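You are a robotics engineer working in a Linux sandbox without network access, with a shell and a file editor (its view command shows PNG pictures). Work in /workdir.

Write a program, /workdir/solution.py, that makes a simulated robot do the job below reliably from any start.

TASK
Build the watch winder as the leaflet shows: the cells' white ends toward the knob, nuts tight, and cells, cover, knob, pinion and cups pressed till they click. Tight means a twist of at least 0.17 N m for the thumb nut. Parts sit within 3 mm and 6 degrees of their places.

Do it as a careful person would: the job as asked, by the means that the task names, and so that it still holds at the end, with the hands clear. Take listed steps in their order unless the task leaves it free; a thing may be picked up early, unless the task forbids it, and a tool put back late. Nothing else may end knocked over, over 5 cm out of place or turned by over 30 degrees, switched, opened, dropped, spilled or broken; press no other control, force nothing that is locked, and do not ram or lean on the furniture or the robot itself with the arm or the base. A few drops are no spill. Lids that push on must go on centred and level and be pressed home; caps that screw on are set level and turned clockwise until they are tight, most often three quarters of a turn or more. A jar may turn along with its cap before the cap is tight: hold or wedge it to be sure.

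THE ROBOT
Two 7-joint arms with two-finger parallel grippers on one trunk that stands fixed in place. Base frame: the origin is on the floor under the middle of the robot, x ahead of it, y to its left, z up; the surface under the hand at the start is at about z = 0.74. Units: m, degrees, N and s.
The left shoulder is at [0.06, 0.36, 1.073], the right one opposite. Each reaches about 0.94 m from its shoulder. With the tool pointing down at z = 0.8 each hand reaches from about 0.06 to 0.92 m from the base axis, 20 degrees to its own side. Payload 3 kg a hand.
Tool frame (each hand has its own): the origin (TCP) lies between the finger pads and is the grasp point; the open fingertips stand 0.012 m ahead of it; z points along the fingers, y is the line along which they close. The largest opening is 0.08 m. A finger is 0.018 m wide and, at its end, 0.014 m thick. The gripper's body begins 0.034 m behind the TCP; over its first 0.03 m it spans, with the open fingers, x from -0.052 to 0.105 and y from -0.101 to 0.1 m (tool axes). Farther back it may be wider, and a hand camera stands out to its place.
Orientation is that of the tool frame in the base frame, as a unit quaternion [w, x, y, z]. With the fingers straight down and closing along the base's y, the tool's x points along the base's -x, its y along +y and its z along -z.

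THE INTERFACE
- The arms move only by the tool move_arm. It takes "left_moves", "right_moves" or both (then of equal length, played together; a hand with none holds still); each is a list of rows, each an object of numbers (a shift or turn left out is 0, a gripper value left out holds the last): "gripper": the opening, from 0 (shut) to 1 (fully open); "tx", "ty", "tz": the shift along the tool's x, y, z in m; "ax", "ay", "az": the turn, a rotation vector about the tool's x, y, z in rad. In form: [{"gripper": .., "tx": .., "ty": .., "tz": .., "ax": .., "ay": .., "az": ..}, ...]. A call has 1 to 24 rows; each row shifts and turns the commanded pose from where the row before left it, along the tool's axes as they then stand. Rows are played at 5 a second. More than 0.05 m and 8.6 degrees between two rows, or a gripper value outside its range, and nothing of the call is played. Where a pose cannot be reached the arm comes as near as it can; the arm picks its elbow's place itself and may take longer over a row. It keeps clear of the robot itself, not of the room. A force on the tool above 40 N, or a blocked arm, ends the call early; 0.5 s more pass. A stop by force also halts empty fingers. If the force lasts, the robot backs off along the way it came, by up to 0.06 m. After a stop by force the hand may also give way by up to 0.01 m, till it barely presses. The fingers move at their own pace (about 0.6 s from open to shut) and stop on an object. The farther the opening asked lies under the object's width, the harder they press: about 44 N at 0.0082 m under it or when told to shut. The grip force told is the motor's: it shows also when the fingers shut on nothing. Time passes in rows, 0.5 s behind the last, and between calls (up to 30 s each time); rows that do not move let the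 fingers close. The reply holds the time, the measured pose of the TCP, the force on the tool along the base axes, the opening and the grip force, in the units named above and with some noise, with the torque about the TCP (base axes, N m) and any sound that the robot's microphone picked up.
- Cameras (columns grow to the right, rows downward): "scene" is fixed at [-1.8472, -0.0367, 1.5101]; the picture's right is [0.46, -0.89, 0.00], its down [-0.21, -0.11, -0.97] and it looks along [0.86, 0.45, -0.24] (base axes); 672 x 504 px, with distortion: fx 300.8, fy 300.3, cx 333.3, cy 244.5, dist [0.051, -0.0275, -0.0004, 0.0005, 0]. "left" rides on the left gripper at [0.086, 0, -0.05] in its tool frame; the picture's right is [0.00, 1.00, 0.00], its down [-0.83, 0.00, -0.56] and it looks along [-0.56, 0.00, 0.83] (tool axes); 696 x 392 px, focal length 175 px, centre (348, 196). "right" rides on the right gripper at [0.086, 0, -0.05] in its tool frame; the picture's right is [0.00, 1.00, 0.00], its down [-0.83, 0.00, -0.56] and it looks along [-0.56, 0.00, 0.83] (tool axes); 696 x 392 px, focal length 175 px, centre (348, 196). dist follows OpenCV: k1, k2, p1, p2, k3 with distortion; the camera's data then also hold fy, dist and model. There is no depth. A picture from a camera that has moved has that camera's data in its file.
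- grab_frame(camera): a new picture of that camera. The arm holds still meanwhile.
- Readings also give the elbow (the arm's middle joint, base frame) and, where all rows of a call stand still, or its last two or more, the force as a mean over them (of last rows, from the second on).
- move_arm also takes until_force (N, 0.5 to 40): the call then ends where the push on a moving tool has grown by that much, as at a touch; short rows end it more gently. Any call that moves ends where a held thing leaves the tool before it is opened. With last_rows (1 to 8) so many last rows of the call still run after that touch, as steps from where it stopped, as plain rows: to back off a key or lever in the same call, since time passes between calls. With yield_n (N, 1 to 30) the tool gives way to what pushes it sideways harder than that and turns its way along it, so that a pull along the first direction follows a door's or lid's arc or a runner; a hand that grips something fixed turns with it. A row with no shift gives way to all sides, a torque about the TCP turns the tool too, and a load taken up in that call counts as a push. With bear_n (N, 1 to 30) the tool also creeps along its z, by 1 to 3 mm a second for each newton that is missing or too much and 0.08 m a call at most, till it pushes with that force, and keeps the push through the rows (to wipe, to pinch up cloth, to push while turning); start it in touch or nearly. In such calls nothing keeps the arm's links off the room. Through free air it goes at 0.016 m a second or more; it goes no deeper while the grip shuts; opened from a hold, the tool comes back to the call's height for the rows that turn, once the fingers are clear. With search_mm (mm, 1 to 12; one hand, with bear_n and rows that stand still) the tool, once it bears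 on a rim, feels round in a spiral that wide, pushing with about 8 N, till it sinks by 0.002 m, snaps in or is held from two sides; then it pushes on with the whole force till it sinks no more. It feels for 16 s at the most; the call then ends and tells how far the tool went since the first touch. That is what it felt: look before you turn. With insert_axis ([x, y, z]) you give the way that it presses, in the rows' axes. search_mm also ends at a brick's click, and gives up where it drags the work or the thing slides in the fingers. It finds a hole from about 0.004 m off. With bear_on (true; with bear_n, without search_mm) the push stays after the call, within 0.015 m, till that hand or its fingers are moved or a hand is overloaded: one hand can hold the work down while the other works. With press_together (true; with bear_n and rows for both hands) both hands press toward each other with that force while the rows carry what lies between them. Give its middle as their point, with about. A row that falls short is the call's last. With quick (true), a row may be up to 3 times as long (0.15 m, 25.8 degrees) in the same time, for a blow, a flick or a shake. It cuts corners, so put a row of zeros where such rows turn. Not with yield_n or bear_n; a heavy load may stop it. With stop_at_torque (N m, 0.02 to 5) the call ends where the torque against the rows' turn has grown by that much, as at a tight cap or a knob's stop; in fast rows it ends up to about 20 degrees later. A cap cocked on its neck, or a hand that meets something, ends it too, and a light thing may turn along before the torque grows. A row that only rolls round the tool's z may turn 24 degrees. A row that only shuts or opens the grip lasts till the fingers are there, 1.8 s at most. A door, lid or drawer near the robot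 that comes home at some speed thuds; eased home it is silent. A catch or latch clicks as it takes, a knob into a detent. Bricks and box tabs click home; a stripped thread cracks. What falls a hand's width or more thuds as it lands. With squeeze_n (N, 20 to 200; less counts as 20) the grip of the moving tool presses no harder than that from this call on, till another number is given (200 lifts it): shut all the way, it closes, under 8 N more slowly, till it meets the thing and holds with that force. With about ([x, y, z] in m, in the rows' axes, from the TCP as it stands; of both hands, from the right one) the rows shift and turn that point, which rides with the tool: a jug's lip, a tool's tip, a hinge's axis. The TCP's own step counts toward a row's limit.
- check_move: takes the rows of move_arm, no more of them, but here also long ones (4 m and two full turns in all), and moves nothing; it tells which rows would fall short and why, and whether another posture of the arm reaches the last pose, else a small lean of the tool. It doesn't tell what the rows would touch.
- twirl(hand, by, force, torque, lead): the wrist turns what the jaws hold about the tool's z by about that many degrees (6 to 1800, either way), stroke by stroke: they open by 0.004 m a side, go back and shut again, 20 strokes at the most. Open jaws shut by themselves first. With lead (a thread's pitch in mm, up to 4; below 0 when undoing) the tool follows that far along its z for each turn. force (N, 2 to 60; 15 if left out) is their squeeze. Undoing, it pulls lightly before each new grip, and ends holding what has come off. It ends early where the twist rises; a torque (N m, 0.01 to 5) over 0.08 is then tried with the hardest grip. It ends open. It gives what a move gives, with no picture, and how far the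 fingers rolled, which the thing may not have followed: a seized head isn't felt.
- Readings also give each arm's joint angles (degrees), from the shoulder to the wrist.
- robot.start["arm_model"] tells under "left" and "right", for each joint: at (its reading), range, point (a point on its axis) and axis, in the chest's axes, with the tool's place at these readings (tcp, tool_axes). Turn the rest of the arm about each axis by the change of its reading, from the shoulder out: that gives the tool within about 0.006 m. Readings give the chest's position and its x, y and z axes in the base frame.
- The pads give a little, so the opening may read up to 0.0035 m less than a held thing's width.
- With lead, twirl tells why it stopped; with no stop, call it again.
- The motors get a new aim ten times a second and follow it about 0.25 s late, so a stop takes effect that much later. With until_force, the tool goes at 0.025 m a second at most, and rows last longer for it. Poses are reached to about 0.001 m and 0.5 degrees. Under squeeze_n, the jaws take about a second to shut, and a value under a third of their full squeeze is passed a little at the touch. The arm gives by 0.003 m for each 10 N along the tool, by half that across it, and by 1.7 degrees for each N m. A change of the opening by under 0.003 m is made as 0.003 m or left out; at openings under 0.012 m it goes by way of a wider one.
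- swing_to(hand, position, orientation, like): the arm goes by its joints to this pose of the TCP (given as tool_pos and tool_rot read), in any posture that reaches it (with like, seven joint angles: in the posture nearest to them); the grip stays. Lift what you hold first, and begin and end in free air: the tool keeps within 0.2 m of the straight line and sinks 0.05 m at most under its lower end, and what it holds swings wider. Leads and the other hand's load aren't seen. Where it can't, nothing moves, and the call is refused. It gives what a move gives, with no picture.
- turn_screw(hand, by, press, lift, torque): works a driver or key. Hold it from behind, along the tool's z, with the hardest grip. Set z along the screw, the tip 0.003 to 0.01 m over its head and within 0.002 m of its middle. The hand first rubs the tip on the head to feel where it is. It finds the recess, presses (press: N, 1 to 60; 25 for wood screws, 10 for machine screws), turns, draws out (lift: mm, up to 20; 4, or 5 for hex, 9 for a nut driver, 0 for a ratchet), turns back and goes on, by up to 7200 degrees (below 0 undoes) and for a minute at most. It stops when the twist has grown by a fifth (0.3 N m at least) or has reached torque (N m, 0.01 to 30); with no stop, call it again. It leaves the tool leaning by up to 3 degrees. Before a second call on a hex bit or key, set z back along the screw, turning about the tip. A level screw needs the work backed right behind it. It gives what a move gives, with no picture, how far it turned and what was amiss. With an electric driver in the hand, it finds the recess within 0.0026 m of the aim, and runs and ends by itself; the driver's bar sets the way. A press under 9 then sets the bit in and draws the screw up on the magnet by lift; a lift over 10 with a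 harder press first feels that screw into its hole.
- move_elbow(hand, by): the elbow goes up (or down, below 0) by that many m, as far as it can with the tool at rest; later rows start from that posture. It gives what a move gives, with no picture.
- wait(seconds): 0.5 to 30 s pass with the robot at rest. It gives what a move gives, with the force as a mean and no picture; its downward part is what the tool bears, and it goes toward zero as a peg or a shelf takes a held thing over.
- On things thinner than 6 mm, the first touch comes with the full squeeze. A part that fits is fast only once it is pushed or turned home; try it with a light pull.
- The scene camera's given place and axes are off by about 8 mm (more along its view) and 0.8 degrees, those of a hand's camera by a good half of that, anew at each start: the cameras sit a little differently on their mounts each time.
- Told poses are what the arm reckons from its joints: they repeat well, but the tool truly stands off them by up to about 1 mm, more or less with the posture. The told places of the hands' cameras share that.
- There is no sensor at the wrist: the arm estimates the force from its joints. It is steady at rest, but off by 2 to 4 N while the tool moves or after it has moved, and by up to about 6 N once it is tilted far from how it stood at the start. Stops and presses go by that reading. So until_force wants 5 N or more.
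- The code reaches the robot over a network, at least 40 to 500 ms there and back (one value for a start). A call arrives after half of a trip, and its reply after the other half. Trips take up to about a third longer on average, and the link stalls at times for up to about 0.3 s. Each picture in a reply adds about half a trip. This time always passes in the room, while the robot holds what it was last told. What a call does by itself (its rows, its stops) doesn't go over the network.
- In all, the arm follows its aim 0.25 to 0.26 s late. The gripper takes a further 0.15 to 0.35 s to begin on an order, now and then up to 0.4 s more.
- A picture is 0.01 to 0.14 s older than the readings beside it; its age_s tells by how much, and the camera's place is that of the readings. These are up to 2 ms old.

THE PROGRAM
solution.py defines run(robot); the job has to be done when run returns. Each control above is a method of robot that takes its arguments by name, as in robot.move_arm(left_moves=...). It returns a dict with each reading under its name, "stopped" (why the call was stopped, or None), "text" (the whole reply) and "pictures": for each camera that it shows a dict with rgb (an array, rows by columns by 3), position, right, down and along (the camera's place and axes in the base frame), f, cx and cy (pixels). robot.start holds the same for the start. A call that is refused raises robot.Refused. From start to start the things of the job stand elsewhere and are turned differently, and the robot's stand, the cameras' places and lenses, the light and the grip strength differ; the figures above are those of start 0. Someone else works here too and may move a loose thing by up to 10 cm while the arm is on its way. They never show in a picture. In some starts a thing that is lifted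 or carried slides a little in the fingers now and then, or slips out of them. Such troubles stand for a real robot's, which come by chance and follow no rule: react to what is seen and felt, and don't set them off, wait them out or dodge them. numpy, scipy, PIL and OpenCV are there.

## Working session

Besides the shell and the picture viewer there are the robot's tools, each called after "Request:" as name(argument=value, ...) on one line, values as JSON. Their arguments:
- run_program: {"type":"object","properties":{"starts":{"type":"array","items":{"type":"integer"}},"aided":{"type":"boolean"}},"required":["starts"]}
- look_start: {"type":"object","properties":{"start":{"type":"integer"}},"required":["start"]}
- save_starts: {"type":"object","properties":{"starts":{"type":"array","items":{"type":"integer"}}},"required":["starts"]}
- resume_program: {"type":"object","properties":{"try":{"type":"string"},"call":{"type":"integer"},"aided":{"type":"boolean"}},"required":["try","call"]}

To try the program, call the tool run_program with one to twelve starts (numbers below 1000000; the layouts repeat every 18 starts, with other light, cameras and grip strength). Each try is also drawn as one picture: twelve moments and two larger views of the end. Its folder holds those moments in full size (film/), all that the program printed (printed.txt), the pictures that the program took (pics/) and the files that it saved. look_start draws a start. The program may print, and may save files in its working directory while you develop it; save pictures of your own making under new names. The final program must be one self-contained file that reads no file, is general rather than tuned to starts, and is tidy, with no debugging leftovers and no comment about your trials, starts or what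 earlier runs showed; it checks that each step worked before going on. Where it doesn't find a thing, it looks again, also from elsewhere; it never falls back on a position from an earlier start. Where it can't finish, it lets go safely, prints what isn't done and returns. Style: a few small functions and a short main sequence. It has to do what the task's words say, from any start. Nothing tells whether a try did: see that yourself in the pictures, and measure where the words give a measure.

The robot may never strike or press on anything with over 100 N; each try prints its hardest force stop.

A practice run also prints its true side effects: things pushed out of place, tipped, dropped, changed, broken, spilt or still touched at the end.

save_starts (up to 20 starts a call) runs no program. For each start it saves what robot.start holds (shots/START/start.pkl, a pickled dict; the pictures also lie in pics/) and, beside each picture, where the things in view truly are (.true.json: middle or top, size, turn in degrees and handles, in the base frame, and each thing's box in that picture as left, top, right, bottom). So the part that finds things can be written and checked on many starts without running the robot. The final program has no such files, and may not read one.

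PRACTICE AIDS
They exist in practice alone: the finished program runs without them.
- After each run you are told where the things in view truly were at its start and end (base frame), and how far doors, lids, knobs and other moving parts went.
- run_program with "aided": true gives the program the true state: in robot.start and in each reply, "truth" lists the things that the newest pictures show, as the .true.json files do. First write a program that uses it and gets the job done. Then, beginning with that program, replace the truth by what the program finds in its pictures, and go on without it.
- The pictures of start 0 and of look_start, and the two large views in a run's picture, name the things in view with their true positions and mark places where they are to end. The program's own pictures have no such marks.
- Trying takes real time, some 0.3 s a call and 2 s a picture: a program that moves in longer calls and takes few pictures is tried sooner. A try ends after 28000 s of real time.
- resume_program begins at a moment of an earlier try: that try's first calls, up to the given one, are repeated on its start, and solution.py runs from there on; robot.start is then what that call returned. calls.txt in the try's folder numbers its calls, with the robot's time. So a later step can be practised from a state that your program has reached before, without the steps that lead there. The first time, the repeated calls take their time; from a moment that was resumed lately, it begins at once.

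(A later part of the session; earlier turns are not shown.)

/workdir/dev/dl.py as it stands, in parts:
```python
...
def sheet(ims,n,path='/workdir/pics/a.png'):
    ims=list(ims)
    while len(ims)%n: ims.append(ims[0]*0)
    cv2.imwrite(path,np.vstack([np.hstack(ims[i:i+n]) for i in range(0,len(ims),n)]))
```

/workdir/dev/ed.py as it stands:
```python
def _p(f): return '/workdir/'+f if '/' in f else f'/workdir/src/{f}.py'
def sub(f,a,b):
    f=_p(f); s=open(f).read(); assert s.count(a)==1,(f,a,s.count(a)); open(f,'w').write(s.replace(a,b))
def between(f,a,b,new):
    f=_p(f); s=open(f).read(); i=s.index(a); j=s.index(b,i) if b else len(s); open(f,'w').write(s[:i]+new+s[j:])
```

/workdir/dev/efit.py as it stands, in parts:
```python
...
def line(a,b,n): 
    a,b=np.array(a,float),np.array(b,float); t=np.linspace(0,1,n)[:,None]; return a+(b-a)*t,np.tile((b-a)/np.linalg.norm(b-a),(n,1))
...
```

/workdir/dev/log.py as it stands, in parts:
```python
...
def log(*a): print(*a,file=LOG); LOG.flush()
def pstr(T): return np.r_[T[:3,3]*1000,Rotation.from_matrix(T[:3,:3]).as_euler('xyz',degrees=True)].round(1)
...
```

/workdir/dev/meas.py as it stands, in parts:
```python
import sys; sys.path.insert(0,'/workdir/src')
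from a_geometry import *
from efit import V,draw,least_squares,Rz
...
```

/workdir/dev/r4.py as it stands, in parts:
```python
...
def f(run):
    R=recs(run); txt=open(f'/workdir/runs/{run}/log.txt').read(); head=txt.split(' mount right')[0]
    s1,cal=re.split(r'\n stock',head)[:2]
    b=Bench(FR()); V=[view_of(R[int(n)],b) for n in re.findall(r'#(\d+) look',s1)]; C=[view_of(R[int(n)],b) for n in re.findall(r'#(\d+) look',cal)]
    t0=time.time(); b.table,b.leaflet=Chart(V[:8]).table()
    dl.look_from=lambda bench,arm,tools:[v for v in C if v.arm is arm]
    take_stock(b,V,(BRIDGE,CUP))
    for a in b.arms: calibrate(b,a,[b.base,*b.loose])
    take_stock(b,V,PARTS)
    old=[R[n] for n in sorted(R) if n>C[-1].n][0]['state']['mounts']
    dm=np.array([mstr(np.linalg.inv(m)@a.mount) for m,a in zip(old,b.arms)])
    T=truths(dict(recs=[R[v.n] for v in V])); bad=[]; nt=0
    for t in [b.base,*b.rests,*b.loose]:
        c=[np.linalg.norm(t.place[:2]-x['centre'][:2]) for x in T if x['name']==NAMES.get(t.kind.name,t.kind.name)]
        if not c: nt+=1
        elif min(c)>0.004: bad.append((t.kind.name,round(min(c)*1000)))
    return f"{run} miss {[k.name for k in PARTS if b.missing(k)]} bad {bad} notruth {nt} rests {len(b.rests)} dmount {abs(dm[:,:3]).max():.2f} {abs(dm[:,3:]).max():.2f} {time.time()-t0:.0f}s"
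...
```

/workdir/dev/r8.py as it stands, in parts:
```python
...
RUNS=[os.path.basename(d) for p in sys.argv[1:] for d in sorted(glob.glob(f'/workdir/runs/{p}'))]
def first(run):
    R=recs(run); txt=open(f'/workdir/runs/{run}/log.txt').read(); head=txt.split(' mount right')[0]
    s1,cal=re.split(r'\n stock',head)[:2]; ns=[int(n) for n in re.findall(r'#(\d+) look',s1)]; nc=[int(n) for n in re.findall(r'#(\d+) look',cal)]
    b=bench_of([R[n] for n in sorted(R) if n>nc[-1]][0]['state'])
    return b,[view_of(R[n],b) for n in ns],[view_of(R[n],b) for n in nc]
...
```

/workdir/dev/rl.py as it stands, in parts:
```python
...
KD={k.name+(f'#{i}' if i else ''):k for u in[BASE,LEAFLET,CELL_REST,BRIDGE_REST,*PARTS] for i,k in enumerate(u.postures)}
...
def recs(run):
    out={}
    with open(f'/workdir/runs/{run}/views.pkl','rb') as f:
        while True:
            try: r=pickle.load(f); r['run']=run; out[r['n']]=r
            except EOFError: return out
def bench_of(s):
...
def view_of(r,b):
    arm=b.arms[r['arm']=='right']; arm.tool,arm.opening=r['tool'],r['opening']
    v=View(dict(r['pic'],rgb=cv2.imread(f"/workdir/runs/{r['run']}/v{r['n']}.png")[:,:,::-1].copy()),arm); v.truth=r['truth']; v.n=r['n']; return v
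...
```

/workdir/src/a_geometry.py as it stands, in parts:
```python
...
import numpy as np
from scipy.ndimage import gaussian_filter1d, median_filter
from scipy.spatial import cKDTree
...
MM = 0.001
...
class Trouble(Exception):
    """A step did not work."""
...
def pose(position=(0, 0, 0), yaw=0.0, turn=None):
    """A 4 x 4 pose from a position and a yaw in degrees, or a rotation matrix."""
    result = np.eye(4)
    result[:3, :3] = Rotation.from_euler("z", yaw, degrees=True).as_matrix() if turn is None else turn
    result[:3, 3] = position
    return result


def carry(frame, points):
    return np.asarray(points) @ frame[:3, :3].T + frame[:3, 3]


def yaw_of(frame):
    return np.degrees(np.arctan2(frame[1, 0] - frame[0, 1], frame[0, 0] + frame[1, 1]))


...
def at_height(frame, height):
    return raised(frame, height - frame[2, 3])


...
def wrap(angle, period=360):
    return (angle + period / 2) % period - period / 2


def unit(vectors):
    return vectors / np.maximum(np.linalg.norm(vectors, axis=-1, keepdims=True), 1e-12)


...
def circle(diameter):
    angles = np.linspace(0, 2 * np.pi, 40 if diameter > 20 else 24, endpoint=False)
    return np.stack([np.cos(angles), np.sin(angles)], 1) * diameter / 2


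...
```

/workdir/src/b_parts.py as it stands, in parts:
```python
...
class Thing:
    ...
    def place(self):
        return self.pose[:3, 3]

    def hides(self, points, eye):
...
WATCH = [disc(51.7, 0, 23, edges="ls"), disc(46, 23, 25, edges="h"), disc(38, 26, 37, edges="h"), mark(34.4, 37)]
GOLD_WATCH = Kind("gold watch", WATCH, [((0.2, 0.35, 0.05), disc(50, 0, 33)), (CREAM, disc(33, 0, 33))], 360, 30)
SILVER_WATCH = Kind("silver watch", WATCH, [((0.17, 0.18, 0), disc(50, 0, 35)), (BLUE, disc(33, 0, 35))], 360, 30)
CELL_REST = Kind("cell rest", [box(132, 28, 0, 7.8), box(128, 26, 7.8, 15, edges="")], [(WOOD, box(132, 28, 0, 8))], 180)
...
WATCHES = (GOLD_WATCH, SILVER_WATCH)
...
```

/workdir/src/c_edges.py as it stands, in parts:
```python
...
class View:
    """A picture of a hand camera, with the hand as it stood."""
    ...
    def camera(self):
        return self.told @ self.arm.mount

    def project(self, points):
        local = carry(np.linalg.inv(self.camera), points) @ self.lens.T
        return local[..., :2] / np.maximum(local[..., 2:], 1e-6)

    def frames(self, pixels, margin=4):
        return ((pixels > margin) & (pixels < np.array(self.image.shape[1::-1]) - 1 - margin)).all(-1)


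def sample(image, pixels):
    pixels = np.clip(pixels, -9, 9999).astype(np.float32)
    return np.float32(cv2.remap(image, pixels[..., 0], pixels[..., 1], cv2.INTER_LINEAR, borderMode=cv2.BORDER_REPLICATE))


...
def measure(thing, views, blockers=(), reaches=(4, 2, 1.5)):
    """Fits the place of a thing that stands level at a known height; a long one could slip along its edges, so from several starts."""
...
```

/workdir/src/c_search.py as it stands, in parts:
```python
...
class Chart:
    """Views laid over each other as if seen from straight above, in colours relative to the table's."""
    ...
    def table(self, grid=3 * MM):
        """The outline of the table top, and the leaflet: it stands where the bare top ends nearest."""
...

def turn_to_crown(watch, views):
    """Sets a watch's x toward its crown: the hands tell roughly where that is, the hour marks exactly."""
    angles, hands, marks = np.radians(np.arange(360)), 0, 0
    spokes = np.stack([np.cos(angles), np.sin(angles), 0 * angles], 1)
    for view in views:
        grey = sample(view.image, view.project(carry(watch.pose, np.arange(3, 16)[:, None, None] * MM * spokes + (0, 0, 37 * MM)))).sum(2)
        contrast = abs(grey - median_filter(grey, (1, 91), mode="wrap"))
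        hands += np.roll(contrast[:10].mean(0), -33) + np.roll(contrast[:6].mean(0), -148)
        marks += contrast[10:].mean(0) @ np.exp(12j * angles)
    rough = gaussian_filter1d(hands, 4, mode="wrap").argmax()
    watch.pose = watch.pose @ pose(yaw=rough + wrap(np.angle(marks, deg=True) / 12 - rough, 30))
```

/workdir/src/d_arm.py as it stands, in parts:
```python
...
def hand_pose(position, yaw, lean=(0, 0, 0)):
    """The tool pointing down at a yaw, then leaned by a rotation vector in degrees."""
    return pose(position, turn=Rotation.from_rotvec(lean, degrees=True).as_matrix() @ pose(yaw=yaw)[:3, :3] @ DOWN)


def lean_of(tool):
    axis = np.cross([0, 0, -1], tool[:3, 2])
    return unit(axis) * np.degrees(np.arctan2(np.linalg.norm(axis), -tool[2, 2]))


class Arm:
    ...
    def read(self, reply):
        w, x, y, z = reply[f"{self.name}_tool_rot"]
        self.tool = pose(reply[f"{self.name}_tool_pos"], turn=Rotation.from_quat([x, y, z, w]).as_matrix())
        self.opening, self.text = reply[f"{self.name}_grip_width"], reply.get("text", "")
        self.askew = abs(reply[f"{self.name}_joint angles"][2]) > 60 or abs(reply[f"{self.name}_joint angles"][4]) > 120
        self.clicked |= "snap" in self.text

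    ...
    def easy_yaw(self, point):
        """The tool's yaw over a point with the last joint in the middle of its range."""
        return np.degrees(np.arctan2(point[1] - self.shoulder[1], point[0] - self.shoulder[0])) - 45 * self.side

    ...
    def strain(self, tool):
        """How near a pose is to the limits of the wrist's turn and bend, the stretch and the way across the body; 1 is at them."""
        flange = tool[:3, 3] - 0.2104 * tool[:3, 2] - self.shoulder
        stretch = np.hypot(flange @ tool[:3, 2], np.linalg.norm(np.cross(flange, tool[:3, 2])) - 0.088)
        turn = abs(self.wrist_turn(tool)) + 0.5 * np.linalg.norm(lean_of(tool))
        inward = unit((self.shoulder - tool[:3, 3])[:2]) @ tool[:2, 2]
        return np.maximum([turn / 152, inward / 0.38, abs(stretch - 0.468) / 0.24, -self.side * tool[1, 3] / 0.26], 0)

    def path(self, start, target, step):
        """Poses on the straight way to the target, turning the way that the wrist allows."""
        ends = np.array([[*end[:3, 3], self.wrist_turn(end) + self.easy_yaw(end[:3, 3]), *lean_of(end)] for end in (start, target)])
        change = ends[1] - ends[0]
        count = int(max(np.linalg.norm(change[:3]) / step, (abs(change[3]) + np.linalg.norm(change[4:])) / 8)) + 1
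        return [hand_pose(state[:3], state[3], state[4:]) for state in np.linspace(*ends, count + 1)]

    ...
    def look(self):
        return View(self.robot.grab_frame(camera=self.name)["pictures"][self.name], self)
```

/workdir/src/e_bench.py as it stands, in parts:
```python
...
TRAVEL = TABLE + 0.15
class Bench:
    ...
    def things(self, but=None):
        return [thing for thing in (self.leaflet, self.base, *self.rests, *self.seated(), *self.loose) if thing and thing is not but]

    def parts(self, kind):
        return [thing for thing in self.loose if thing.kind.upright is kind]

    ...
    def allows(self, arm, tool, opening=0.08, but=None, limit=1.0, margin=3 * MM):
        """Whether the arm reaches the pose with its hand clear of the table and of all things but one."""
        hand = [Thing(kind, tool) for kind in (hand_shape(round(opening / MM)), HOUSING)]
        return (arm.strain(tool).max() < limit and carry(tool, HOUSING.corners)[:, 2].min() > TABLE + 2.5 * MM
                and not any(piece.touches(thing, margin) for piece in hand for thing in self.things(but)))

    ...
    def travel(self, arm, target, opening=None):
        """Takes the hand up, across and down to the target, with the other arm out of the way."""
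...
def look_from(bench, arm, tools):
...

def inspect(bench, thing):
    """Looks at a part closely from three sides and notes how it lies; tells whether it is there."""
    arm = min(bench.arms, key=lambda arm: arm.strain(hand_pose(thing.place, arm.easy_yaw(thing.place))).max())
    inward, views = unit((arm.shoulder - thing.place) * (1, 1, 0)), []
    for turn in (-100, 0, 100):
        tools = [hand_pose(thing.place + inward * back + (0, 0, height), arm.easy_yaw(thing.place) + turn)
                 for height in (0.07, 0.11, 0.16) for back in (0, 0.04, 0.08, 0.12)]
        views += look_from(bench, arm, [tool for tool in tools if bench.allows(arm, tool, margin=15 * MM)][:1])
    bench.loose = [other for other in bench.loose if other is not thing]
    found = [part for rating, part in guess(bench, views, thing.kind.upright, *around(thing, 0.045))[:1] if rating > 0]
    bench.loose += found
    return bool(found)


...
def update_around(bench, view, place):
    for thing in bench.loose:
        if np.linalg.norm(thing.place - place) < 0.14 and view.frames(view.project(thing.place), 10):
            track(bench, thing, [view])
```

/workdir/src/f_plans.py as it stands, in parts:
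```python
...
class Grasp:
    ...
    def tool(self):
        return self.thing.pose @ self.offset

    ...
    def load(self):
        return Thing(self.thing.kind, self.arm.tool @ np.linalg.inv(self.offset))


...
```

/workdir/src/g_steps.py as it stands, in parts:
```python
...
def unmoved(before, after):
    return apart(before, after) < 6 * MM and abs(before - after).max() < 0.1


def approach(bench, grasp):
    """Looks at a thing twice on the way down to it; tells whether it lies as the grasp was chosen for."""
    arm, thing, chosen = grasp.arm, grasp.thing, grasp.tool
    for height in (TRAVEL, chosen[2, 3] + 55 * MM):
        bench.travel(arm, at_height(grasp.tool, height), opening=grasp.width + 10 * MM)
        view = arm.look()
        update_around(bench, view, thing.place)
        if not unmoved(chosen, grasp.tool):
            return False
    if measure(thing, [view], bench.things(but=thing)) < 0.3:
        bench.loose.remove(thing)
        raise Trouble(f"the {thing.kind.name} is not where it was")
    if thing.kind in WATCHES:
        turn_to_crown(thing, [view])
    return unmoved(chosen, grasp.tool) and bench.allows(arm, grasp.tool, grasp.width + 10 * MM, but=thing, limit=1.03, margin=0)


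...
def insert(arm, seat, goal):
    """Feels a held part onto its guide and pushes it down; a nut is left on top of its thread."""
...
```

```bash
cd /workdir/dev; cat > w3.py <<'E'
from r8 import *
def g(run):
    b,V,C=first(run); t8=Chart(V[:8]).table()[0]; t=Chart(V).table()[0]
    c=t.corners[:4,:2]; c=c[np.lexsort((c[:,1],c[:,0]>0.7))]
    c8=t8.corners[:4,:2]; c8=c8[np.lexsort((c8[:,1],c8[:,0]>0.7))]
    far=max(x.place[0] for x in b.loose)
    return f"{run} all {c.round(2).tolist()} near {c8[2:,0].round(2)} leaflet {pstr(b.leaflet.pose)[[0,1,5]].round()} farthest part {far:.2f}"
if __name__=='__main__':
    with Pool(2) as P:
        for l in P.imap(g,RUNS): print(l)
E
time python3 w3.py '030_*' '025_start3' '025_start4' '025_start6' '025_start9' '025_start13' '025_start16' 2>&1 | tail -30
```

```text
030_start0 all [[0.44, -0.65], [0.44, 0.59], [1.14, -0.65], [1.14, 0.59]] near [1.15 1.15] leaflet [876. -38.   0.] farthest part 0.88
030_start1 all [[0.44, -0.65], [0.44, 0.59], [1.14, -0.65], [1.14, 0.59]] near [1.15 1.15] leaflet [922. -74.  -2.] farthest part 0.83
030_start10 all [[0.29, -0.72], [0.29, 0.49], [0.99, -0.72], [0.99, 0.49]] near [0.99 0.99] leaflet [ 768. -134.    3.] farthest part 0.70
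030_start11 all [[0.34, -0.72], [0.34, 0.49], [1.04, -0.72], [1.04, 0.49]] near [1.04 1.04] leaflet [788. -98.  -9.] farthest part 0.69
030_start12 all [[0.44, -0.7], [0.44, 0.54], [1.14, -0.7], [1.14, 0.54]] near [1.15 1.15] leaflet [920. -64.   4.] farthest part 0.85
030_start14 all [[0.49, -0.6], [0.49, 0.64], [1.19, -0.6], [1.19, 0.64]] near [1.19 1.19] leaflet [955. 160.  -1.] farthest part 0.94
030_start15 all [[0.34, -0.66], [0.34, 0.59], [1.04, -0.66], [1.04, 0.59]] near [1.05 1.05] leaflet [819.  16.   2.] farthest part 0.75
030_start17 all [[0.44, -0.72], [0.44, 0.49], [1.14, -0.72], [1.14, 0.49]] near [1.14 1.14] leaflet [ 912. -112.    0.] farthest part 0.92
030_start2 all [[0.39, -0.7], [0.39, 0.54], [1.09, -0.7], [1.09, 0.54]] near [1.1 1.1] leaflet [863. -14.   5.] farthest part 0.77
030_start5 all [[0.44, -0.71], [0.44, 0.54], [1.14, -0.71], [1.14, 0.54]] near [1.07 1.07] leaflet [ 878. -136.    4.] farthest part 0.85
030_start7 all [[0.49, -0.71], [0.49, 0.54], [1.19, -0.71], [1.19, 0.54]] near [1.19 1.19] leaflet [939. -52.  -3.] farthest part 0.90
030_start8 all [[0.34, -0.7], [0.34, 0.54], [1.04, -0.7], [1.04, 0.54]] near [1.04 1.04] leaflet [806. -20.  -1.] farthest part 0.73
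025_start3 all [[0.29, -0.72], [0.29, 0.44], [0.99, -0.72], [0.99, 0.44]] near [0.99 0.99] leaflet [ 780. -172.    0.] farthest part 0.76
025_start4 all [[0.44, -0.72], [0.44, 0.49], [1.14, -0.72], [1.14, 0.49]] near [1.15 1.15] leaflet [ 916. -146.    2.] farthest part 0.87
025_start6 all [[0.44, -0.66], [0.44, 0.59], [1.14, -0.66], [1.14, 0.59]] near [1.11 1.11] leaflet [ 907. -100.   -6.] farthest part 0.83
025_start9 all [[0.29, -0.72], [0.29, 0.49], [0.99, -0.72], [0.99, 0.49]] near [0.99 0.99] leaflet [ 744. -142.    5.] farthest part 0.73
025_start13 all [[0.49, -0.65], [0.49, 0.59], [1.19, -0.65], [1.19, 0.59]] near [1.2 1.2] leaflet [966.  -2.   0.] farthest part 0.89
real	0m8.923s
user	0m14.744s
sys	0m1.051s
```

```bash
cd /workdir/dev; sed -i 's/take_stock(b,V,(BRIDGE,CUP))/take_stock(b,V,(BRIDGE,CUP,LARGE_GEAR))/' r4.py; time python3 r4.py 030
```

```text
030_start0 miss [] bad [('cup', 237)] notruth 1 rests 2 dmount 0.00 0.00 28s
030_start1 miss [] bad [('cup', 117), ('thumb nut', 262)] notruth 3 rests 2 dmount 0.00 0.00 26s
030_start10 miss [] bad [('thumb nut', 247)] notruth 5 rests 2 dmount 0.01 0.00 22s
030_start11 miss [] bad [] notruth 0 rests 2 dmount 0.00 0.00 23s
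030_start12 miss [] bad [('cup', 124), ('thumb nut', 204)] notruth 1 rests 2 dmount 0.00 0.00 24s
030_start14 miss [] bad [('thumb nut', 232)] notruth 5 rests 2 dmount 0.00 0.00 23s
030_start15 miss [] bad [('thumb nut', 68)] notruth 5 rests 2 dmount 0.00 0.00 22s
030_start17 miss [] bad [('cup', 274)] notruth 3 rests 2 dmount 0.01 0.00 25s
030_start2 miss [] bad [] notruth 1 rests 2 dmount 0.00 0.00 23s
030_start5 miss [] bad [('cup', 252)] notruth 2 rests 2 dmount 0.00 0.00 24s
030_start7 miss [] bad [] notruth 3 rests 2 dmount 0.00 0.00 25s
030_start8 miss [] bad [('cup', 105)] notruth 2 rests 2 dmount 0.00 0.00 23s
real	2m28.395s
user	4m47.851s
sys	0m2.210s
```

```bash
cd /workdir/dev; cat > w4.py <<'E'
from rl import *
import re
# collect all views in which a watch is seen from near, with truth
def collect():
    out=[]
    for d in sorted(glob.glob('/workdir/runs/0[23]*_start*')):
        if not os.path.exists(d+'/views.pkl'): continue
        run=os.path.basename(d); 
        try: R=recs(run)
        except Exception as e: continue
        for n,r in R.items():
            if 'state' not in r or not r['state']['table'] or r['held']: continue
            for t in r['truth']:
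                if 'watch' in t['name'] and 'cup' not in t['name'] and t['tilt']<3 and abs(t['foot_top_z'][0]-0.74)<0.003:
                    th=[(k,np.array(p)) for k,p in r['state']['things'] if k==t['name']]
                    if not th or np.linalg.norm(th[0][1][:2,3]-t['centre'][:2])>0.006: continue
                    dist=np.linalg.norm(np.array(r['pic']['position'])-[*t['centre'][:2],0.777])
                    if dist<0.24: out.append(dict(rec=r,name=t['name'],truth=t,dist=dist,under=np.linalg.norm(r['tool'][:2,3]-t['centre'][:2])))
    return out
if __name__=='__main__':
    I=collect(); pickle.dump(I,open('/tmp/watches.pkl','wb'))
    print(len(I),sum(i['under']<0.01 for i in I), len({(i['rec']['run'],i['name']) for i in I}),len({(i['rec']['run'],i['name']) for i in I if i['under']<0.01}))
E
python3 w4.py; cat > w5.py <<'E'
from rl import *
I=pickle.load(open('/tmp/watches.pkl','rb'))
def prep(i):
    r=i['rec']; b=bench_of(r['state']); v=view_of(r,b); w=b.parts(KD[i['name']])[0]; w=Thing(w.kind,pose(w.place,i['truth']['yaw']))
    a=measure(w,[v],b.things()[:3]); return b,v,w,a
def top(v,w,z=0.037,half=0.032,sz=150):
    g=np.linspace(-half,half,sz); P=np.stack([*np.meshgrid(g,-g),np.full((sz,sz),z)],-1)
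    return np.uint8(sample(v.image,v.project(carry(w.pose,P))))[...,::-1].copy()
if __name__=='__main__':
    seen=set(); ims=[]
    for i in sorted(I,key=lambda i:i['dist']):
        k=(i['rec']['run'],i['name'])
        if i['under']<0.01 and (k not in seen or k==('030_start10','silver watch') and i['rec']['n']<990):
            seen.add(k); b,v,w,a=prep(i); im=top(v,w); cv2.putText(im,f"{k[0][1:3]}.{k[0][9:]} {v.n}",(2,10),0,0.35,(0,255,255)); ims.append(im)
    print(len(ims)); sheet(ims[:54],9)
E
python3 w5.py
```

```text
2211 560 118 45
57
```

View /workdir/pics/a.png

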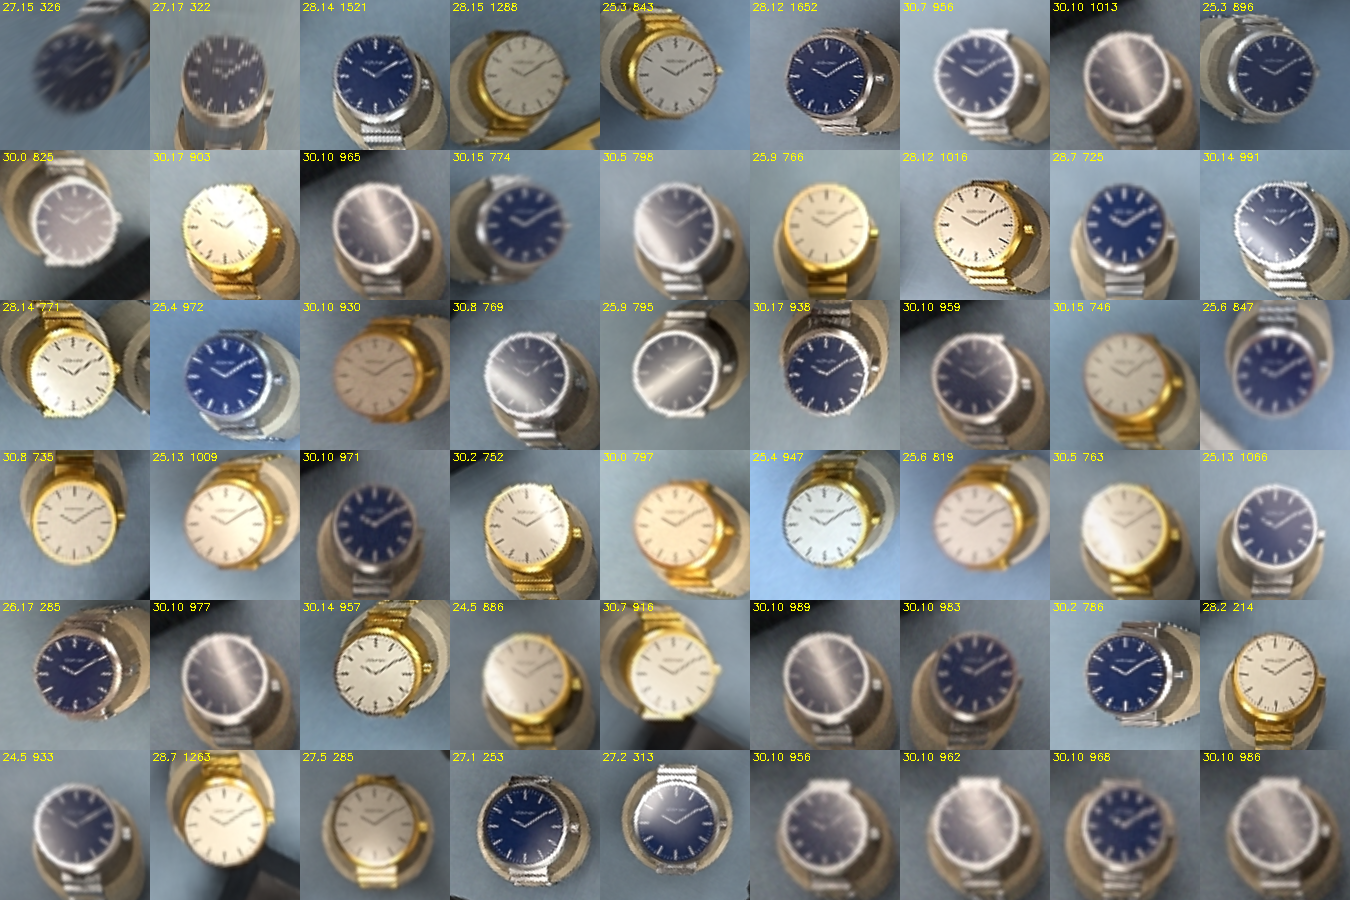

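```bash
cd /workdir/dev; cat > w6.py <<'E'
from w5 import *
from multiprocessing import Pool
def f(i):
    b,v,w,a=prep(i); return dict(a=a,pose=w.pose,cam=v.camera,lens=v.lens,image=v.image,name=i['name'],dist=i['dist'],under=i['under'],key=f"{i['rec']['run']} {v.n}",
        lean=np.linalg.norm(lean_of(v.tool)),h=v.tool[2,3]-0.77,hid=v.hand.hides(carry(w.pose,np.array([[0,0,.037]])),v.camera[:3,3])[0] or not v.frames(v.project(w.place),15))
if __name__=='__main__':
    import collections; C=collections.Counter(); J=[]
    for i in I:
        k=(i['rec']['run'],i['name'],i['under']<0.01)
        if i['rec']['run'][:3] in('027',) or i['rec']['state']['mounts'][1][0][3]==0: continue
        C[k]+=1
        if C[k]<=(14 if k[2] else 4): J.append(i)
    with Pool(2) as P: res=[r for r in P.map(f,J,8) if not r['hid']]
    pickle.dump(res,open('/tmp/w6.pkl','wb')); print(len(res),sum(r['under']<0.01 for r in res))
E
time python3 w6.py; cat > w7.py <<'E'
from rl import *
W=pickle.load(open('/tmp/w6.pkl','rb'))
class V:
    def __init__(s,r): s.camera,s.lens,s.image=r['cam'],r['lens'],r['image']
    project=View.project
def report(name,fn):
    rng=np.random.default_rng(0); E=[]
    for r in W:
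        y=rng.uniform(0,360); w=Thing(KD[r['name']],r['pose']@pose(yaw=y)); m=fn(w,[V(r)]); E.append((wrap(yaw_of(w.pose)-yaw_of(r['pose'])),m or 0))
    E=np.array(E); e=E[:,0]; out=name
    for lab,sel in (('low',[r['under']<0.01 and r['h']<0.07 and r['a']>0.3 for r in W]),('high',[r['under']<0.01 and r['h']>=0.07 and r['a']>0.3 for r in W]),('other',[r['under']>=0.01 and r['a']>0.3 for r in W])):
        x=e[sel]; ok=abs(x)<15; out+=f" | {lab} n {len(x)} wrong {(~ok).sum()} mean {x[ok].mean():.1f} sd {x[ok].std():.2f} max {abs(x[ok]).max():.1f}"
    print(out); return E
def mk(k=5,sign=True,r0=2,r1=13,r2=8,m0=12.5,m1=16,blur=0,log=False,ret=False):
  def fn(watch,views):
    angles,hands,marks=np.radians(np.arange(360)),0,0
    g=np.arange(-40,41)*0.5*MM; P=np.stack([*np.meshgrid(g,g),np.full((81,81),37*MM)],-1); radii=np.arange(0,17,0.5)
    spokes=np.stack([np.cos(angles),np.sin(angles)],1)
    for view in views:
        grey=sample(view.image,view.project(carry(watch.pose,P))).sum(2)
        if log: grey=np.log(grey+30)
        lines=grey-median_filter(grey,k)
        lines=lines*(1 if watch.kind is SILVER_WATCH else -1) if sign else abs(lines)
        pol=sample(lines,40+2*radii[:,None,None]*spokes)
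        hands+=np.roll(pol[(radii>=r0)&(radii<r1)].sum(0),-33)+np.roll(pol[(radii>=r0)&(radii<r2)].sum(0),-148)
        marks+=pol[(radii>=m0)&(radii<m1)].mean(0)@np.exp(12j*angles)
    h=gaussian_filter1d(hands,3,mode='wrap'); c=np.angle(marks,deg=True)/12+np.arange(0,360,30); s=h[np.int32(c.round())%360]
    watch.pose=watch.pose@pose(yaw=c[s.argmax()]); s=np.sort(s); return (s[-1]-s[-2])/(abs(s[-1])+1e-9)
  return fn
if __name__=='__main__':
    report('old',turn_to_crown)
    for kw in (dict(),dict(k=7),dict(k=9),dict(k=13),dict(k=9,sign=False),dict(k=9,log=True),dict(k=9,m0=13,m1=15.5),dict(k=9,r0=3,r1=12)):
        report(str(kw),mk(**kw))
E
time python3 w7.py
```

```text
485 222
old | low n 109 wrong 13 mean 0.1 sd 0.76 max 3.4 | high n 113 wrong 15 mean 0.1 sd 0.76 max 3.7 | other n 259 wrong 37 mean 0.0 sd 1.18 max 13.5
{} | low n 109 wrong 21 mean 0.1 sd 0.42 max 1.4 | high n 113 wrong 13 mean 0.1 sd 0.45 max 1.0 | other n 259 wrong 55 mean 0.1 sd 1.24 max 13.5
{'k': 7} | low n 109 wrong 15 mean 0.1 sd 0.42 max 1.2 | high n 113 wrong 9 mean 0.1 sd 0.45 max 1.0 | other n 259 wrong 43 mean 0.1 sd 1.29 max 13.6
{'k': 9} | low n 109 wrong 12 mean 0.1 sd 0.43 max 1.2 | high n 113 wrong 5 mean 0.1 sd 0.46 max 1.0 | other n 259 wrong 37 mean 0.2 sd 1.54 max 14.1
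{'k': 13} | low n 109 wrong 10 mean 0.0 sd 0.42 max 1.0 | high n 113 wrong 3 mean 0.1 sd 0.47 max 1.1 | other n 259 wrong 28 mean 0.2 sd 1.42 max 14.1
{'k': 9, 'sign': False} | low n 109 wrong 6 mean 0.1 sd 0.57 max 2.6 | high n 113 wrong 6 mean 0.4 sd 2.66 max 14.2 | other n 259 wrong 31 mean 0.1 sd 1.40 max 13.3
{'k': 9, 'log': True} | low n 109 wrong 14 mean 0.0 sd 0.48 max 1.4 | high n 113 wrong 7 mean 0.1 sd 0.48 max 1.1 | other n 259 wrong 38 mean 0.2 sd 1.57 max 14.9
{'k': 9, 'm0': 13, 'm1': 15.5} | low n 109 wrong 14 mean 0.1 sd 0.41 max 1.2 | high n 113 wrong 5 mean 0.1 sd 0.47 max 1.0 | other n 259 wrong 38 mean 0.1 sd 1.58 max 14.2
{'k': 9, 'r0': 3, 'r1': 12} | low n 109 wrong 10 mean 0.1 sd 0.43 max 1.2 | high n 113 wrong 3 mean 0.1 sd 0.46 max 1.0 | other n 259 wrong 32 mean 0.2 sd 1.62 max 14.1
real	0m10.164s
user	0m13.898s
sys	0m2.794s

real	0m28.666s
user	0m28.582s
sys	0m0.260s
```

```bash
cd /workdir/dev; cat > w8.py <<'E'
from w7 import *
from w5 import top
E=report('k13',mk(k=13,r0=3,r1=12)); ims=[]
for r,e in zip(W,E):
    if abs(e[0])>15 and r['a']>0.3 and (r['under']<0.01 or len(ims)<34):
        im=top(V(r),Thing(GOLD_WATCH,r['pose'])); cv2.putText(im,f"{r['key'][1:3]}.{r['key'][9:]} {e[0]:.0f} {e[1]:.2f}",(2,10),0,0.35,(0,255,255)); cv2.circle(im,(75,75),1,(0,0,255)); ims.append(im)
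for name in ('gold watch','silver watch'):
    m=np.mean([top(V(r),Thing(GOLD_WATCH,r['pose']),half=0.032,sz=150).astype(float) for r in W if r['name']==name and r['a']>0.3 and r['under']<0.01],0); ims.append(np.uint8(m))
    m=np.mean([top(V(r),Thing(GOLD_WATCH,r['pose']),half=0.020,sz=150).astype(float) for r in W if r['name']==name and r['a']>0.3 and r['under']<0.01],0); ims.append(np.uint8(np.clip(128+4*(m-cv2.GaussianBlur(m,(0,0),8)),0,255)))
sheet(ims,9)
E
python3 w8.py
```

```text
k13 | low n 109 wrong 8 mean 0.1 sd 0.42 max 1.0 | high n 113 wrong 3 mean 0.1 sd 0.47 max 1.1 | other n 259 wrong 26 mean 0.2 sd 1.44 max 14.1
```

View /workdir/pics/a.png

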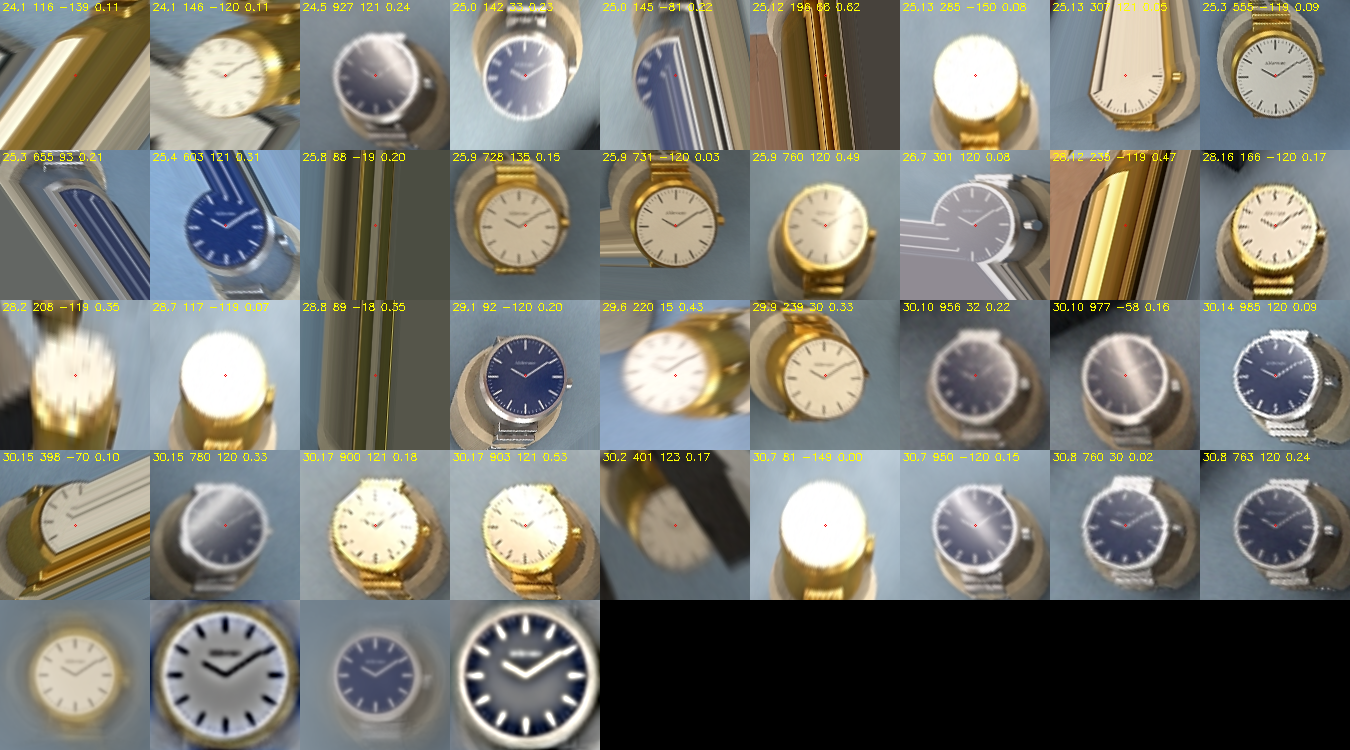

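```bash
cd /workdir/dev; cat > w9.py <<'E'
from w7 import *
from functools import lru_cache
import w7
def inframe(r):
    v=V(r); p=v.project(carry(r['pose'],np.array([[x,y,.037] for x in(-.017,.017) for y in(-.017,.017)]))); return ((p>0)&(p<[695,391])).all()
W[:]=[r for r in W if inframe(r)]
def mk2(k=13,sig=1.2,logo=0.6,mw=0.7,shift=3,hour=1.2,clip=0,R=15.5,log=False):
  @lru_cache
  def dial(yaw):
    im=np.zeros((65,65),np.float32)
    strokes=[((0,0),(10.9,7.1),1),((0,0),(-7,4.3),hour),((-3.5,5.7),(3.5,5.7),logo),*[(c*0.79,c,mw) for c in circle(32)[::2][:0]]]
    for a in np.radians(np.arange(0,360,30)): u=np.array([np.cos(a),np.sin(a)]); strokes.append((u*12.7,u*16,mw))
    big=np.zeros((260,260),np.float32)
    for a,b,w in strokes:
        e=np.int32((carry(pose(yaw=yaw),[[*a,0],[*b,0]])[:,:2]*8+129.5)*16); cv2.line(big,e[0],e[1],w,5,shift=4)
    im=cv2.GaussianBlur(cv2.resize(big,(65,65),interpolation=cv2.INTER_AREA),(0,0),sig)
    m=np.hypot(*np.indices((65,65))-32)<R*2
    im=im-cv2.GaussianBlur(im,(0,0),4)
    return np.float32((im-im[m].mean())*m)
  def fn(watch,views):
    n=32+shift; g=np.arange(-n,n+1)*0.5*MM; P=np.stack([*np.meshgrid(g,g),np.full((2*n+1,2*n+1),37*MM)],-1); S=0
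    for view in views:
        grey=sample(view.image,view.project(carry(watch.pose,P))).sum(2)
        if log: grey=np.log(grey+30)
        lines=(grey-median_filter(grey,k) if k>5 else grey-cv2.GaussianBlur(grey,(0,0),k))*(1 if watch.kind is SILVER_WATCH else -1)
        m=np.hypot(*np.indices(grey.shape)-n)<31; lines=lines/(lines[m].std()+2)
        if clip: lines=np.tanh(lines/clip)
        S=S+np.array([cv2.matchTemplate(lines,dial(y),cv2.TM_CCORR).max() for y in range(360)])
    y=S.argmax(); watch.pose=watch.pose@pose(yaw=y); return (S[y]-S[abs(wrap(np.arange(360)-y))>15].max())/S[y]
  return fn
if __name__=='__main__':
  from multiprocessing import Pool
  def go(kw):
    E=report(str(kw),mk2(**kw)); bad=abs(E[:,0])>5; print('    margins of wrong',np.sort(E[bad,1]).round(2),'right pct',np.percentile(E[~bad,1],[1,5,10,25,50]).round(2))
  with Pool(2) as P: P.map(go,(dict(),dict(k=3),dict(clip=2),dict(k=3,clip=2),dict(mw=0.3),dict(logo=0)),1)
E
time python3 w9.py
```

```text
real	8m38.421s
user	17m5.261s
sys	0m0.433s
```

```bash
cd /workdir/dev; python3 - <<'E'
s=open('w9.py').read()
s=s.replace("S=S+np.array([cv2.matchTemplate(lines,dial(y),cv2.TM_CCORR).max() for y in range(360)])","S=S+(np.lib.stride_tricks.sliding_window_view(np.float32(lines),(65,65)).reshape(-1,65*65)@D).max(0)")
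s=s.replace("  def fn(watch,views):","  D=np.array([dial(y).ravel() for y in range(360)]).T.copy()\n  def fn(watch,views):")
s=s.replace(".round(2))\n  with",".round(2),flush=True)\n  with")
open('w9.py','w').write(s)
E
time OMP_NUM_THREADS=1 OPENBLAS_NUM_THREADS=1 timeout 300 python3 w9.py
```

```text
{'k': 3} | low n 109 wrong 0 mean 0.1 sd 0.53 max 1.3 | high n 113 wrong 0 mean 0.0 sd 0.52 max 1.3 | other n 216 wrong 4 mean 0.1 sd 0.68 max 6.0
    margins of wrong [-2.89  0.04  0.07  0.21  2.82] right pct [0.09 0.14 0.17 0.21 0.24]
{} | low n 109 wrong 0 mean 0.1 sd 0.50 max 1.2 | high n 113 wrong 0 mean 0.1 sd 0.55 max 1.4 | other n 216 wrong 4 mean 0.1 sd 0.69 max 6.0
    margins of wrong [0.05 0.06 0.1  0.12 0.32] right pct [0.08 0.13 0.16 0.21 0.24]
{'clip': 2} | low n 109 wrong 0 mean 0.1 sd 0.52 max 1.3 | high n 113 wrong 0 mean 0.1 sd 0.53 max 1.4 | other n 216 wrong 4 mean 0.1 sd 0.64 max 5.0
    margins of wrong [0.05 0.06 0.08 0.13] right pct [0.1  0.15 0.18 0.22 0.25]
{'k': 3, 'clip': 2} | low n 109 wrong 0 mean 0.1 sd 0.53 max 1.3 | high n 113 wrong 0 mean 0.0 sd 0.50 max 1.3 | other n 216 wrong 4 mean 0.1 sd 0.70 max 6.0
    margins of wrong [-1.74 -1.66  0.04  0.09  0.16] right pct [0.11 0.16 0.19 0.22 0.25]
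{'mw': 0.3} | low n 109 wrong 0 mean 0.1 sd 0.60 max 1.9 | high n 113 wrong 0 mean 0.1 sd 0.58 max 1.4 | other n 216 wrong 4 mean 0.1 sd 0.86 max 7.0
    margins of wrong [0.02 0.05 0.06 0.09 0.37] right pct [0.12 0.2  0.25 0.3  0.34]
{'logo': 0} | low n 109 wrong 0 mean 0.1 sd 0.50 max 1.2 | high n 113 wrong 0 mean 0.1 sd 0.55 max 1.4 | other n 216 wrong 4 mean 0.1 sd 0.68 max 6.0
    margins of wrong [0.05 0.08 0.09 0.19 0.34] right pct [0.06 0.1  0.13 0.17 0.2 ]
real	0m15.065s
user	0m27.381s
sys	0m0.475s
```

```bash
cd /workdir/dev; cp -r ../src /tmp/src_030b; python3 - <<'E'
from ed import *
between('c_search','def turn_to_crown',None,'''@lru_cache
def dial_patterns():
    """A dial's hands, name and hour marks at 2 px to the mm, one column for each degree of turn."""
    strokes = [((0, 0), (10.9, 7.1), 1), ((0, 0), (-7, 4.3), 1.2), ((-3.5, 5.7), (3.5, 5.7), 0.6),
               *[(0.79 * end, end, 0.6) for end in circle(32)[::2]]]
    inside, columns = np.hypot(*np.indices((65, 65)) - 32) < 31, []
    for yaw in range(360):
        paint = np.zeros((260, 260), np.float32)
        for *ends, strength in strokes:
            cv2.line(paint, *np.int32((ends @ pose(yaw=yaw)[:2, :2].T * 8 + 129.5) * 16), strength, 5, shift=4)
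        paint = cv2.GaussianBlur(cv2.resize(paint, (65, 65), interpolation=cv2.INTER_AREA), (0, 0), 1.2)
        paint -= cv2.GaussianBlur(paint, (0, 0), 4)
        columns.append(((paint - paint[inside].mean()) * inside).ravel())
    return np.transpose(columns)


def turn_to_crown(watch, views):
    """Sets a watch's x toward its crown, by the fine lines on its dial; tells whether that is beyond doubt."""
    across, scores = (np.indices((71, 71))[::-1].transpose(1, 2, 0) - 35) / 2, 0
    for view in views:
        grey = sample(view.image, view.project(carry(watch.pose, np.insert(across, 2, 37, 2) * MM))).sum(2)
        lines = (grey - median_filter(grey, 13)) * (1 if watch.kind is SILVER_WATCH else -1)
        lines = np.tanh(lines / (2 * lines[np.linalg.norm(across, axis=2) < 15.5].std() + 4))
        scores += (sliding_window_view(lines, (65, 65)).reshape(49, -1) @ dial_patterns()).max(0)
    yaw = scores.argmax()
    watch.pose = watch.pose @ pose(yaw=yaw)
    return scores[abs(wrap(np.arange(360) - yaw)) > 15].max() < min(0.86 * scores[yaw], scores[yaw] - 1)
''')
sub('a_geometry','from scipy.ndimage import gaussian_filter1d, median_filter','from numpy.lib.stride_tricks import sliding_window_view\nfrom scipy.ndimage import median_filter')
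between('e_bench','def inspect','    bench.loose = [other for','''def look_round(bench, thing):
    """Close views of a thing from three sides."""
    arm = min(bench.arms, key=lambda arm: arm.strain(hand_pose(thing.place, arm.easy_yaw(thing.place))).max())
    inward, views = unit((arm.shoulder - thing.place) * (1, 1, 0)), []
    for turn in (-100, 0, 100):
        tools = [hand_pose(thing.place + inward * back + (0, 0, height), arm.easy_yaw(thing.place) + turn)
                 for height in (0.07, 0.11, 0.16) for back in (0, 0.04, 0.08, 0.12)]
        views += look_from(bench, arm, [tool for tool in tools if bench.allows(arm, tool, margin=15 * MM)][:1])
    return views


def inspect(bench, thing):
    """Looks at a part closely and notes how it lies; tells whether it is there."""
    views = look_round(bench, thing)
''')
between('g_steps','    arm, thing, chosen = grasp.arm, grasp.thing, grasp.tool','    return unmoved(chosen, grasp.tool) and','''    arm, thing, chosen, views = grasp.arm, grasp.thing, grasp.tool, []
    for height in (TRAVEL, chosen[2, 3] + 55 * MM):
        bench.travel(arm, at_height(grasp.tool, height), opening=grasp.width + 10 * MM)
        views.append(arm.look())
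        update_around(bench, views[-1], thing.place)
        if not unmoved(chosen, grasp.tool):
            return False
    if measure(thing, views[-1:], bench.things(but=thing)) < 0.3:
        bench.loose.remove(thing)
        raise Trouble(f"the {thing.kind.name} is not where it was")
    if thing.kind in WATCHES and not turn_to_crown(thing, views):
        turn_to_crown(thing, views + look_round(bench, thing))
        bench.travel(arm, views[-1].tool, opening=grasp.width + 10 * MM)
''')
E
cat > w10.py <<'E'
from w9 import *
E=report('src',turn_to_crown); bad=abs(E[:,0])>4; print('clear among wrong',E[bad,1],E[bad,0],'unclear among right',(E[~bad,1]==0).sum(),'of',(~bad).sum())
E
time python3 w10.py
```

```text
src | low n 109 wrong 2 mean 0.3 sd 2.81 max 13.2 | high n 113 wrong 3 mean 0.3 sd 2.79 max 9.0 | other n 216 wrong 7 mean 0.4 sd 1.93 max 6.5
clear among wrong [0. 1. 1. 0. 1. 1. 1. 1. 0. 1. 1. 1. 1. 1. 1. 1. 1. 0. 0. 1. 1. 1. 1. 1. 1. 0. 0. 1. 1. 0. 1. 1. 1. 1. 0. 0. 1. 1. 1. 0. 0. 1. 1.] [ -63.83  -13.16  -10.37   82.78    5.12    4.17    4.76    4.59   -4.13    5.47    4.27   -4.05    4.32    4.6    -7.13    4.27    5.92 -120.27  -75.02    5.84    6.46   17.     -4.66    5.58   -5.15  -94.85   15.64
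   -8.97    4.46  -45.63   -4.42   -5.92    4.99    6.62   52.21  112.86   -5.35    4.32   -4.97  -98.66   28.54  -13.08    4.21] unclear among right 4 of 396
real	0m6.460s
user	0m11.197s
sys	0m0.340s
```

```bash
cd /workdir/dev; python3 - <<'E'
from ed import *
sub('c_search','*[(0.79 * end, end, 0.6) for end in circle(32)[::2]]]','*[(12.7 * spoke, 16 * spoke, 0.6) for spoke in circle(2)[::2]]]')
E
time python3 w10.py
```

```text
src | low n 109 wrong 0 mean 0.1 sd 0.54 max 1.3 | high n 113 wrong 0 mean 0.1 sd 0.54 max 1.4 | other n 216 wrong 4 mean 0.1 sd 0.66 max 5.0
clear among wrong [0. 0. 0. 1. 0.] [-121.22 -120.27 -169.02    5.     42.34] unclear among right 9 of 434
real	0m6.136s
user	0m10.679s
sys	0m0.240s
```

```bash
cd /workdir/runs; for d in 02[4568]_* 030_*; do [ -f $d/log.txt ] && awk -v d=$d '/^  there True/{last=$0} /^FIT/{f=$2" "$3" "$4} /left the tool/ && !/FAKE/{split(last,a,"[][]"); match($0,/\[[-0-9. ]+\] yaw/); print d, f, "| from", substr(a[2],1,16), "| at", substr($0,RSTART,RLENGTH-4), $1, $4}' $d/log.txt; done | sed -E 's/  +/ /g'
```

```text
025_start10 3 cover call | from 630.8 273.3 740. | at [631.9 274.6 890.5] #215 10
025_start11 13 thumb nut | from 377. -544.5 7 | at [ 376.7 -544.3 773.6] #504 3
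025_start11 15 cup call | from 690.5 -505.8 7 | at [ 690.8 -505.5 889.9] #850 3
025_start14 5 pinion call | from 821.2 310.5 740. | at [778. 164. 890.8] #285 8
025_start14 9 large gear | from 795.6 184.5 740. | at [795.5 184.7 889.8] #517 3
025_start14 11 spacer call | from 578.4 479.1 740. | at [577.9 479.2 889.8] #650 3
025_start8 4 motor call | from 396.2 297.2 740. | at [395.6 297.6 790.1] #192 3
025_start8 7 small gear | from 729.9 331.4 740. | at [678.7 171.2 891.1] #338 12
028_start10 3 cover call | from 632.3 282.2 740. | at [560.1 74.5 817. ] #280 24
028_start11 10 spacer call | from 689.7 214.9 740. | at [688. 214.6 802.6] #1117 1
028_start14 1 cell call | from 896.2 306.6 7 | at [852.7 358.5 806.1] #103 8
028_start2 9 large gear | from 758. 16.8 740. | at [710.4 14.1 844.8] #618 10
030_start10 11 spacer call | from 374.6 304.5 740. | at [468.4 118. 817.6] #442 20
030_start10 16 cup call | from 701.1 -184.5 7 | at [ 701.4 -185.3 835.9] #843 2
030_start11 7 small gear | from 533. 178.9 740. | at [533.1 178.7 807.9] #291 1
030_start11 9 large gear | from 371.7 188.5 740. | at [464.3 122. 811.1] #435 18
030_start14 14 thumb nut | from 600.4 -175.1 7 | at [ 625.4 -119.9 826.3] #694 18
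```

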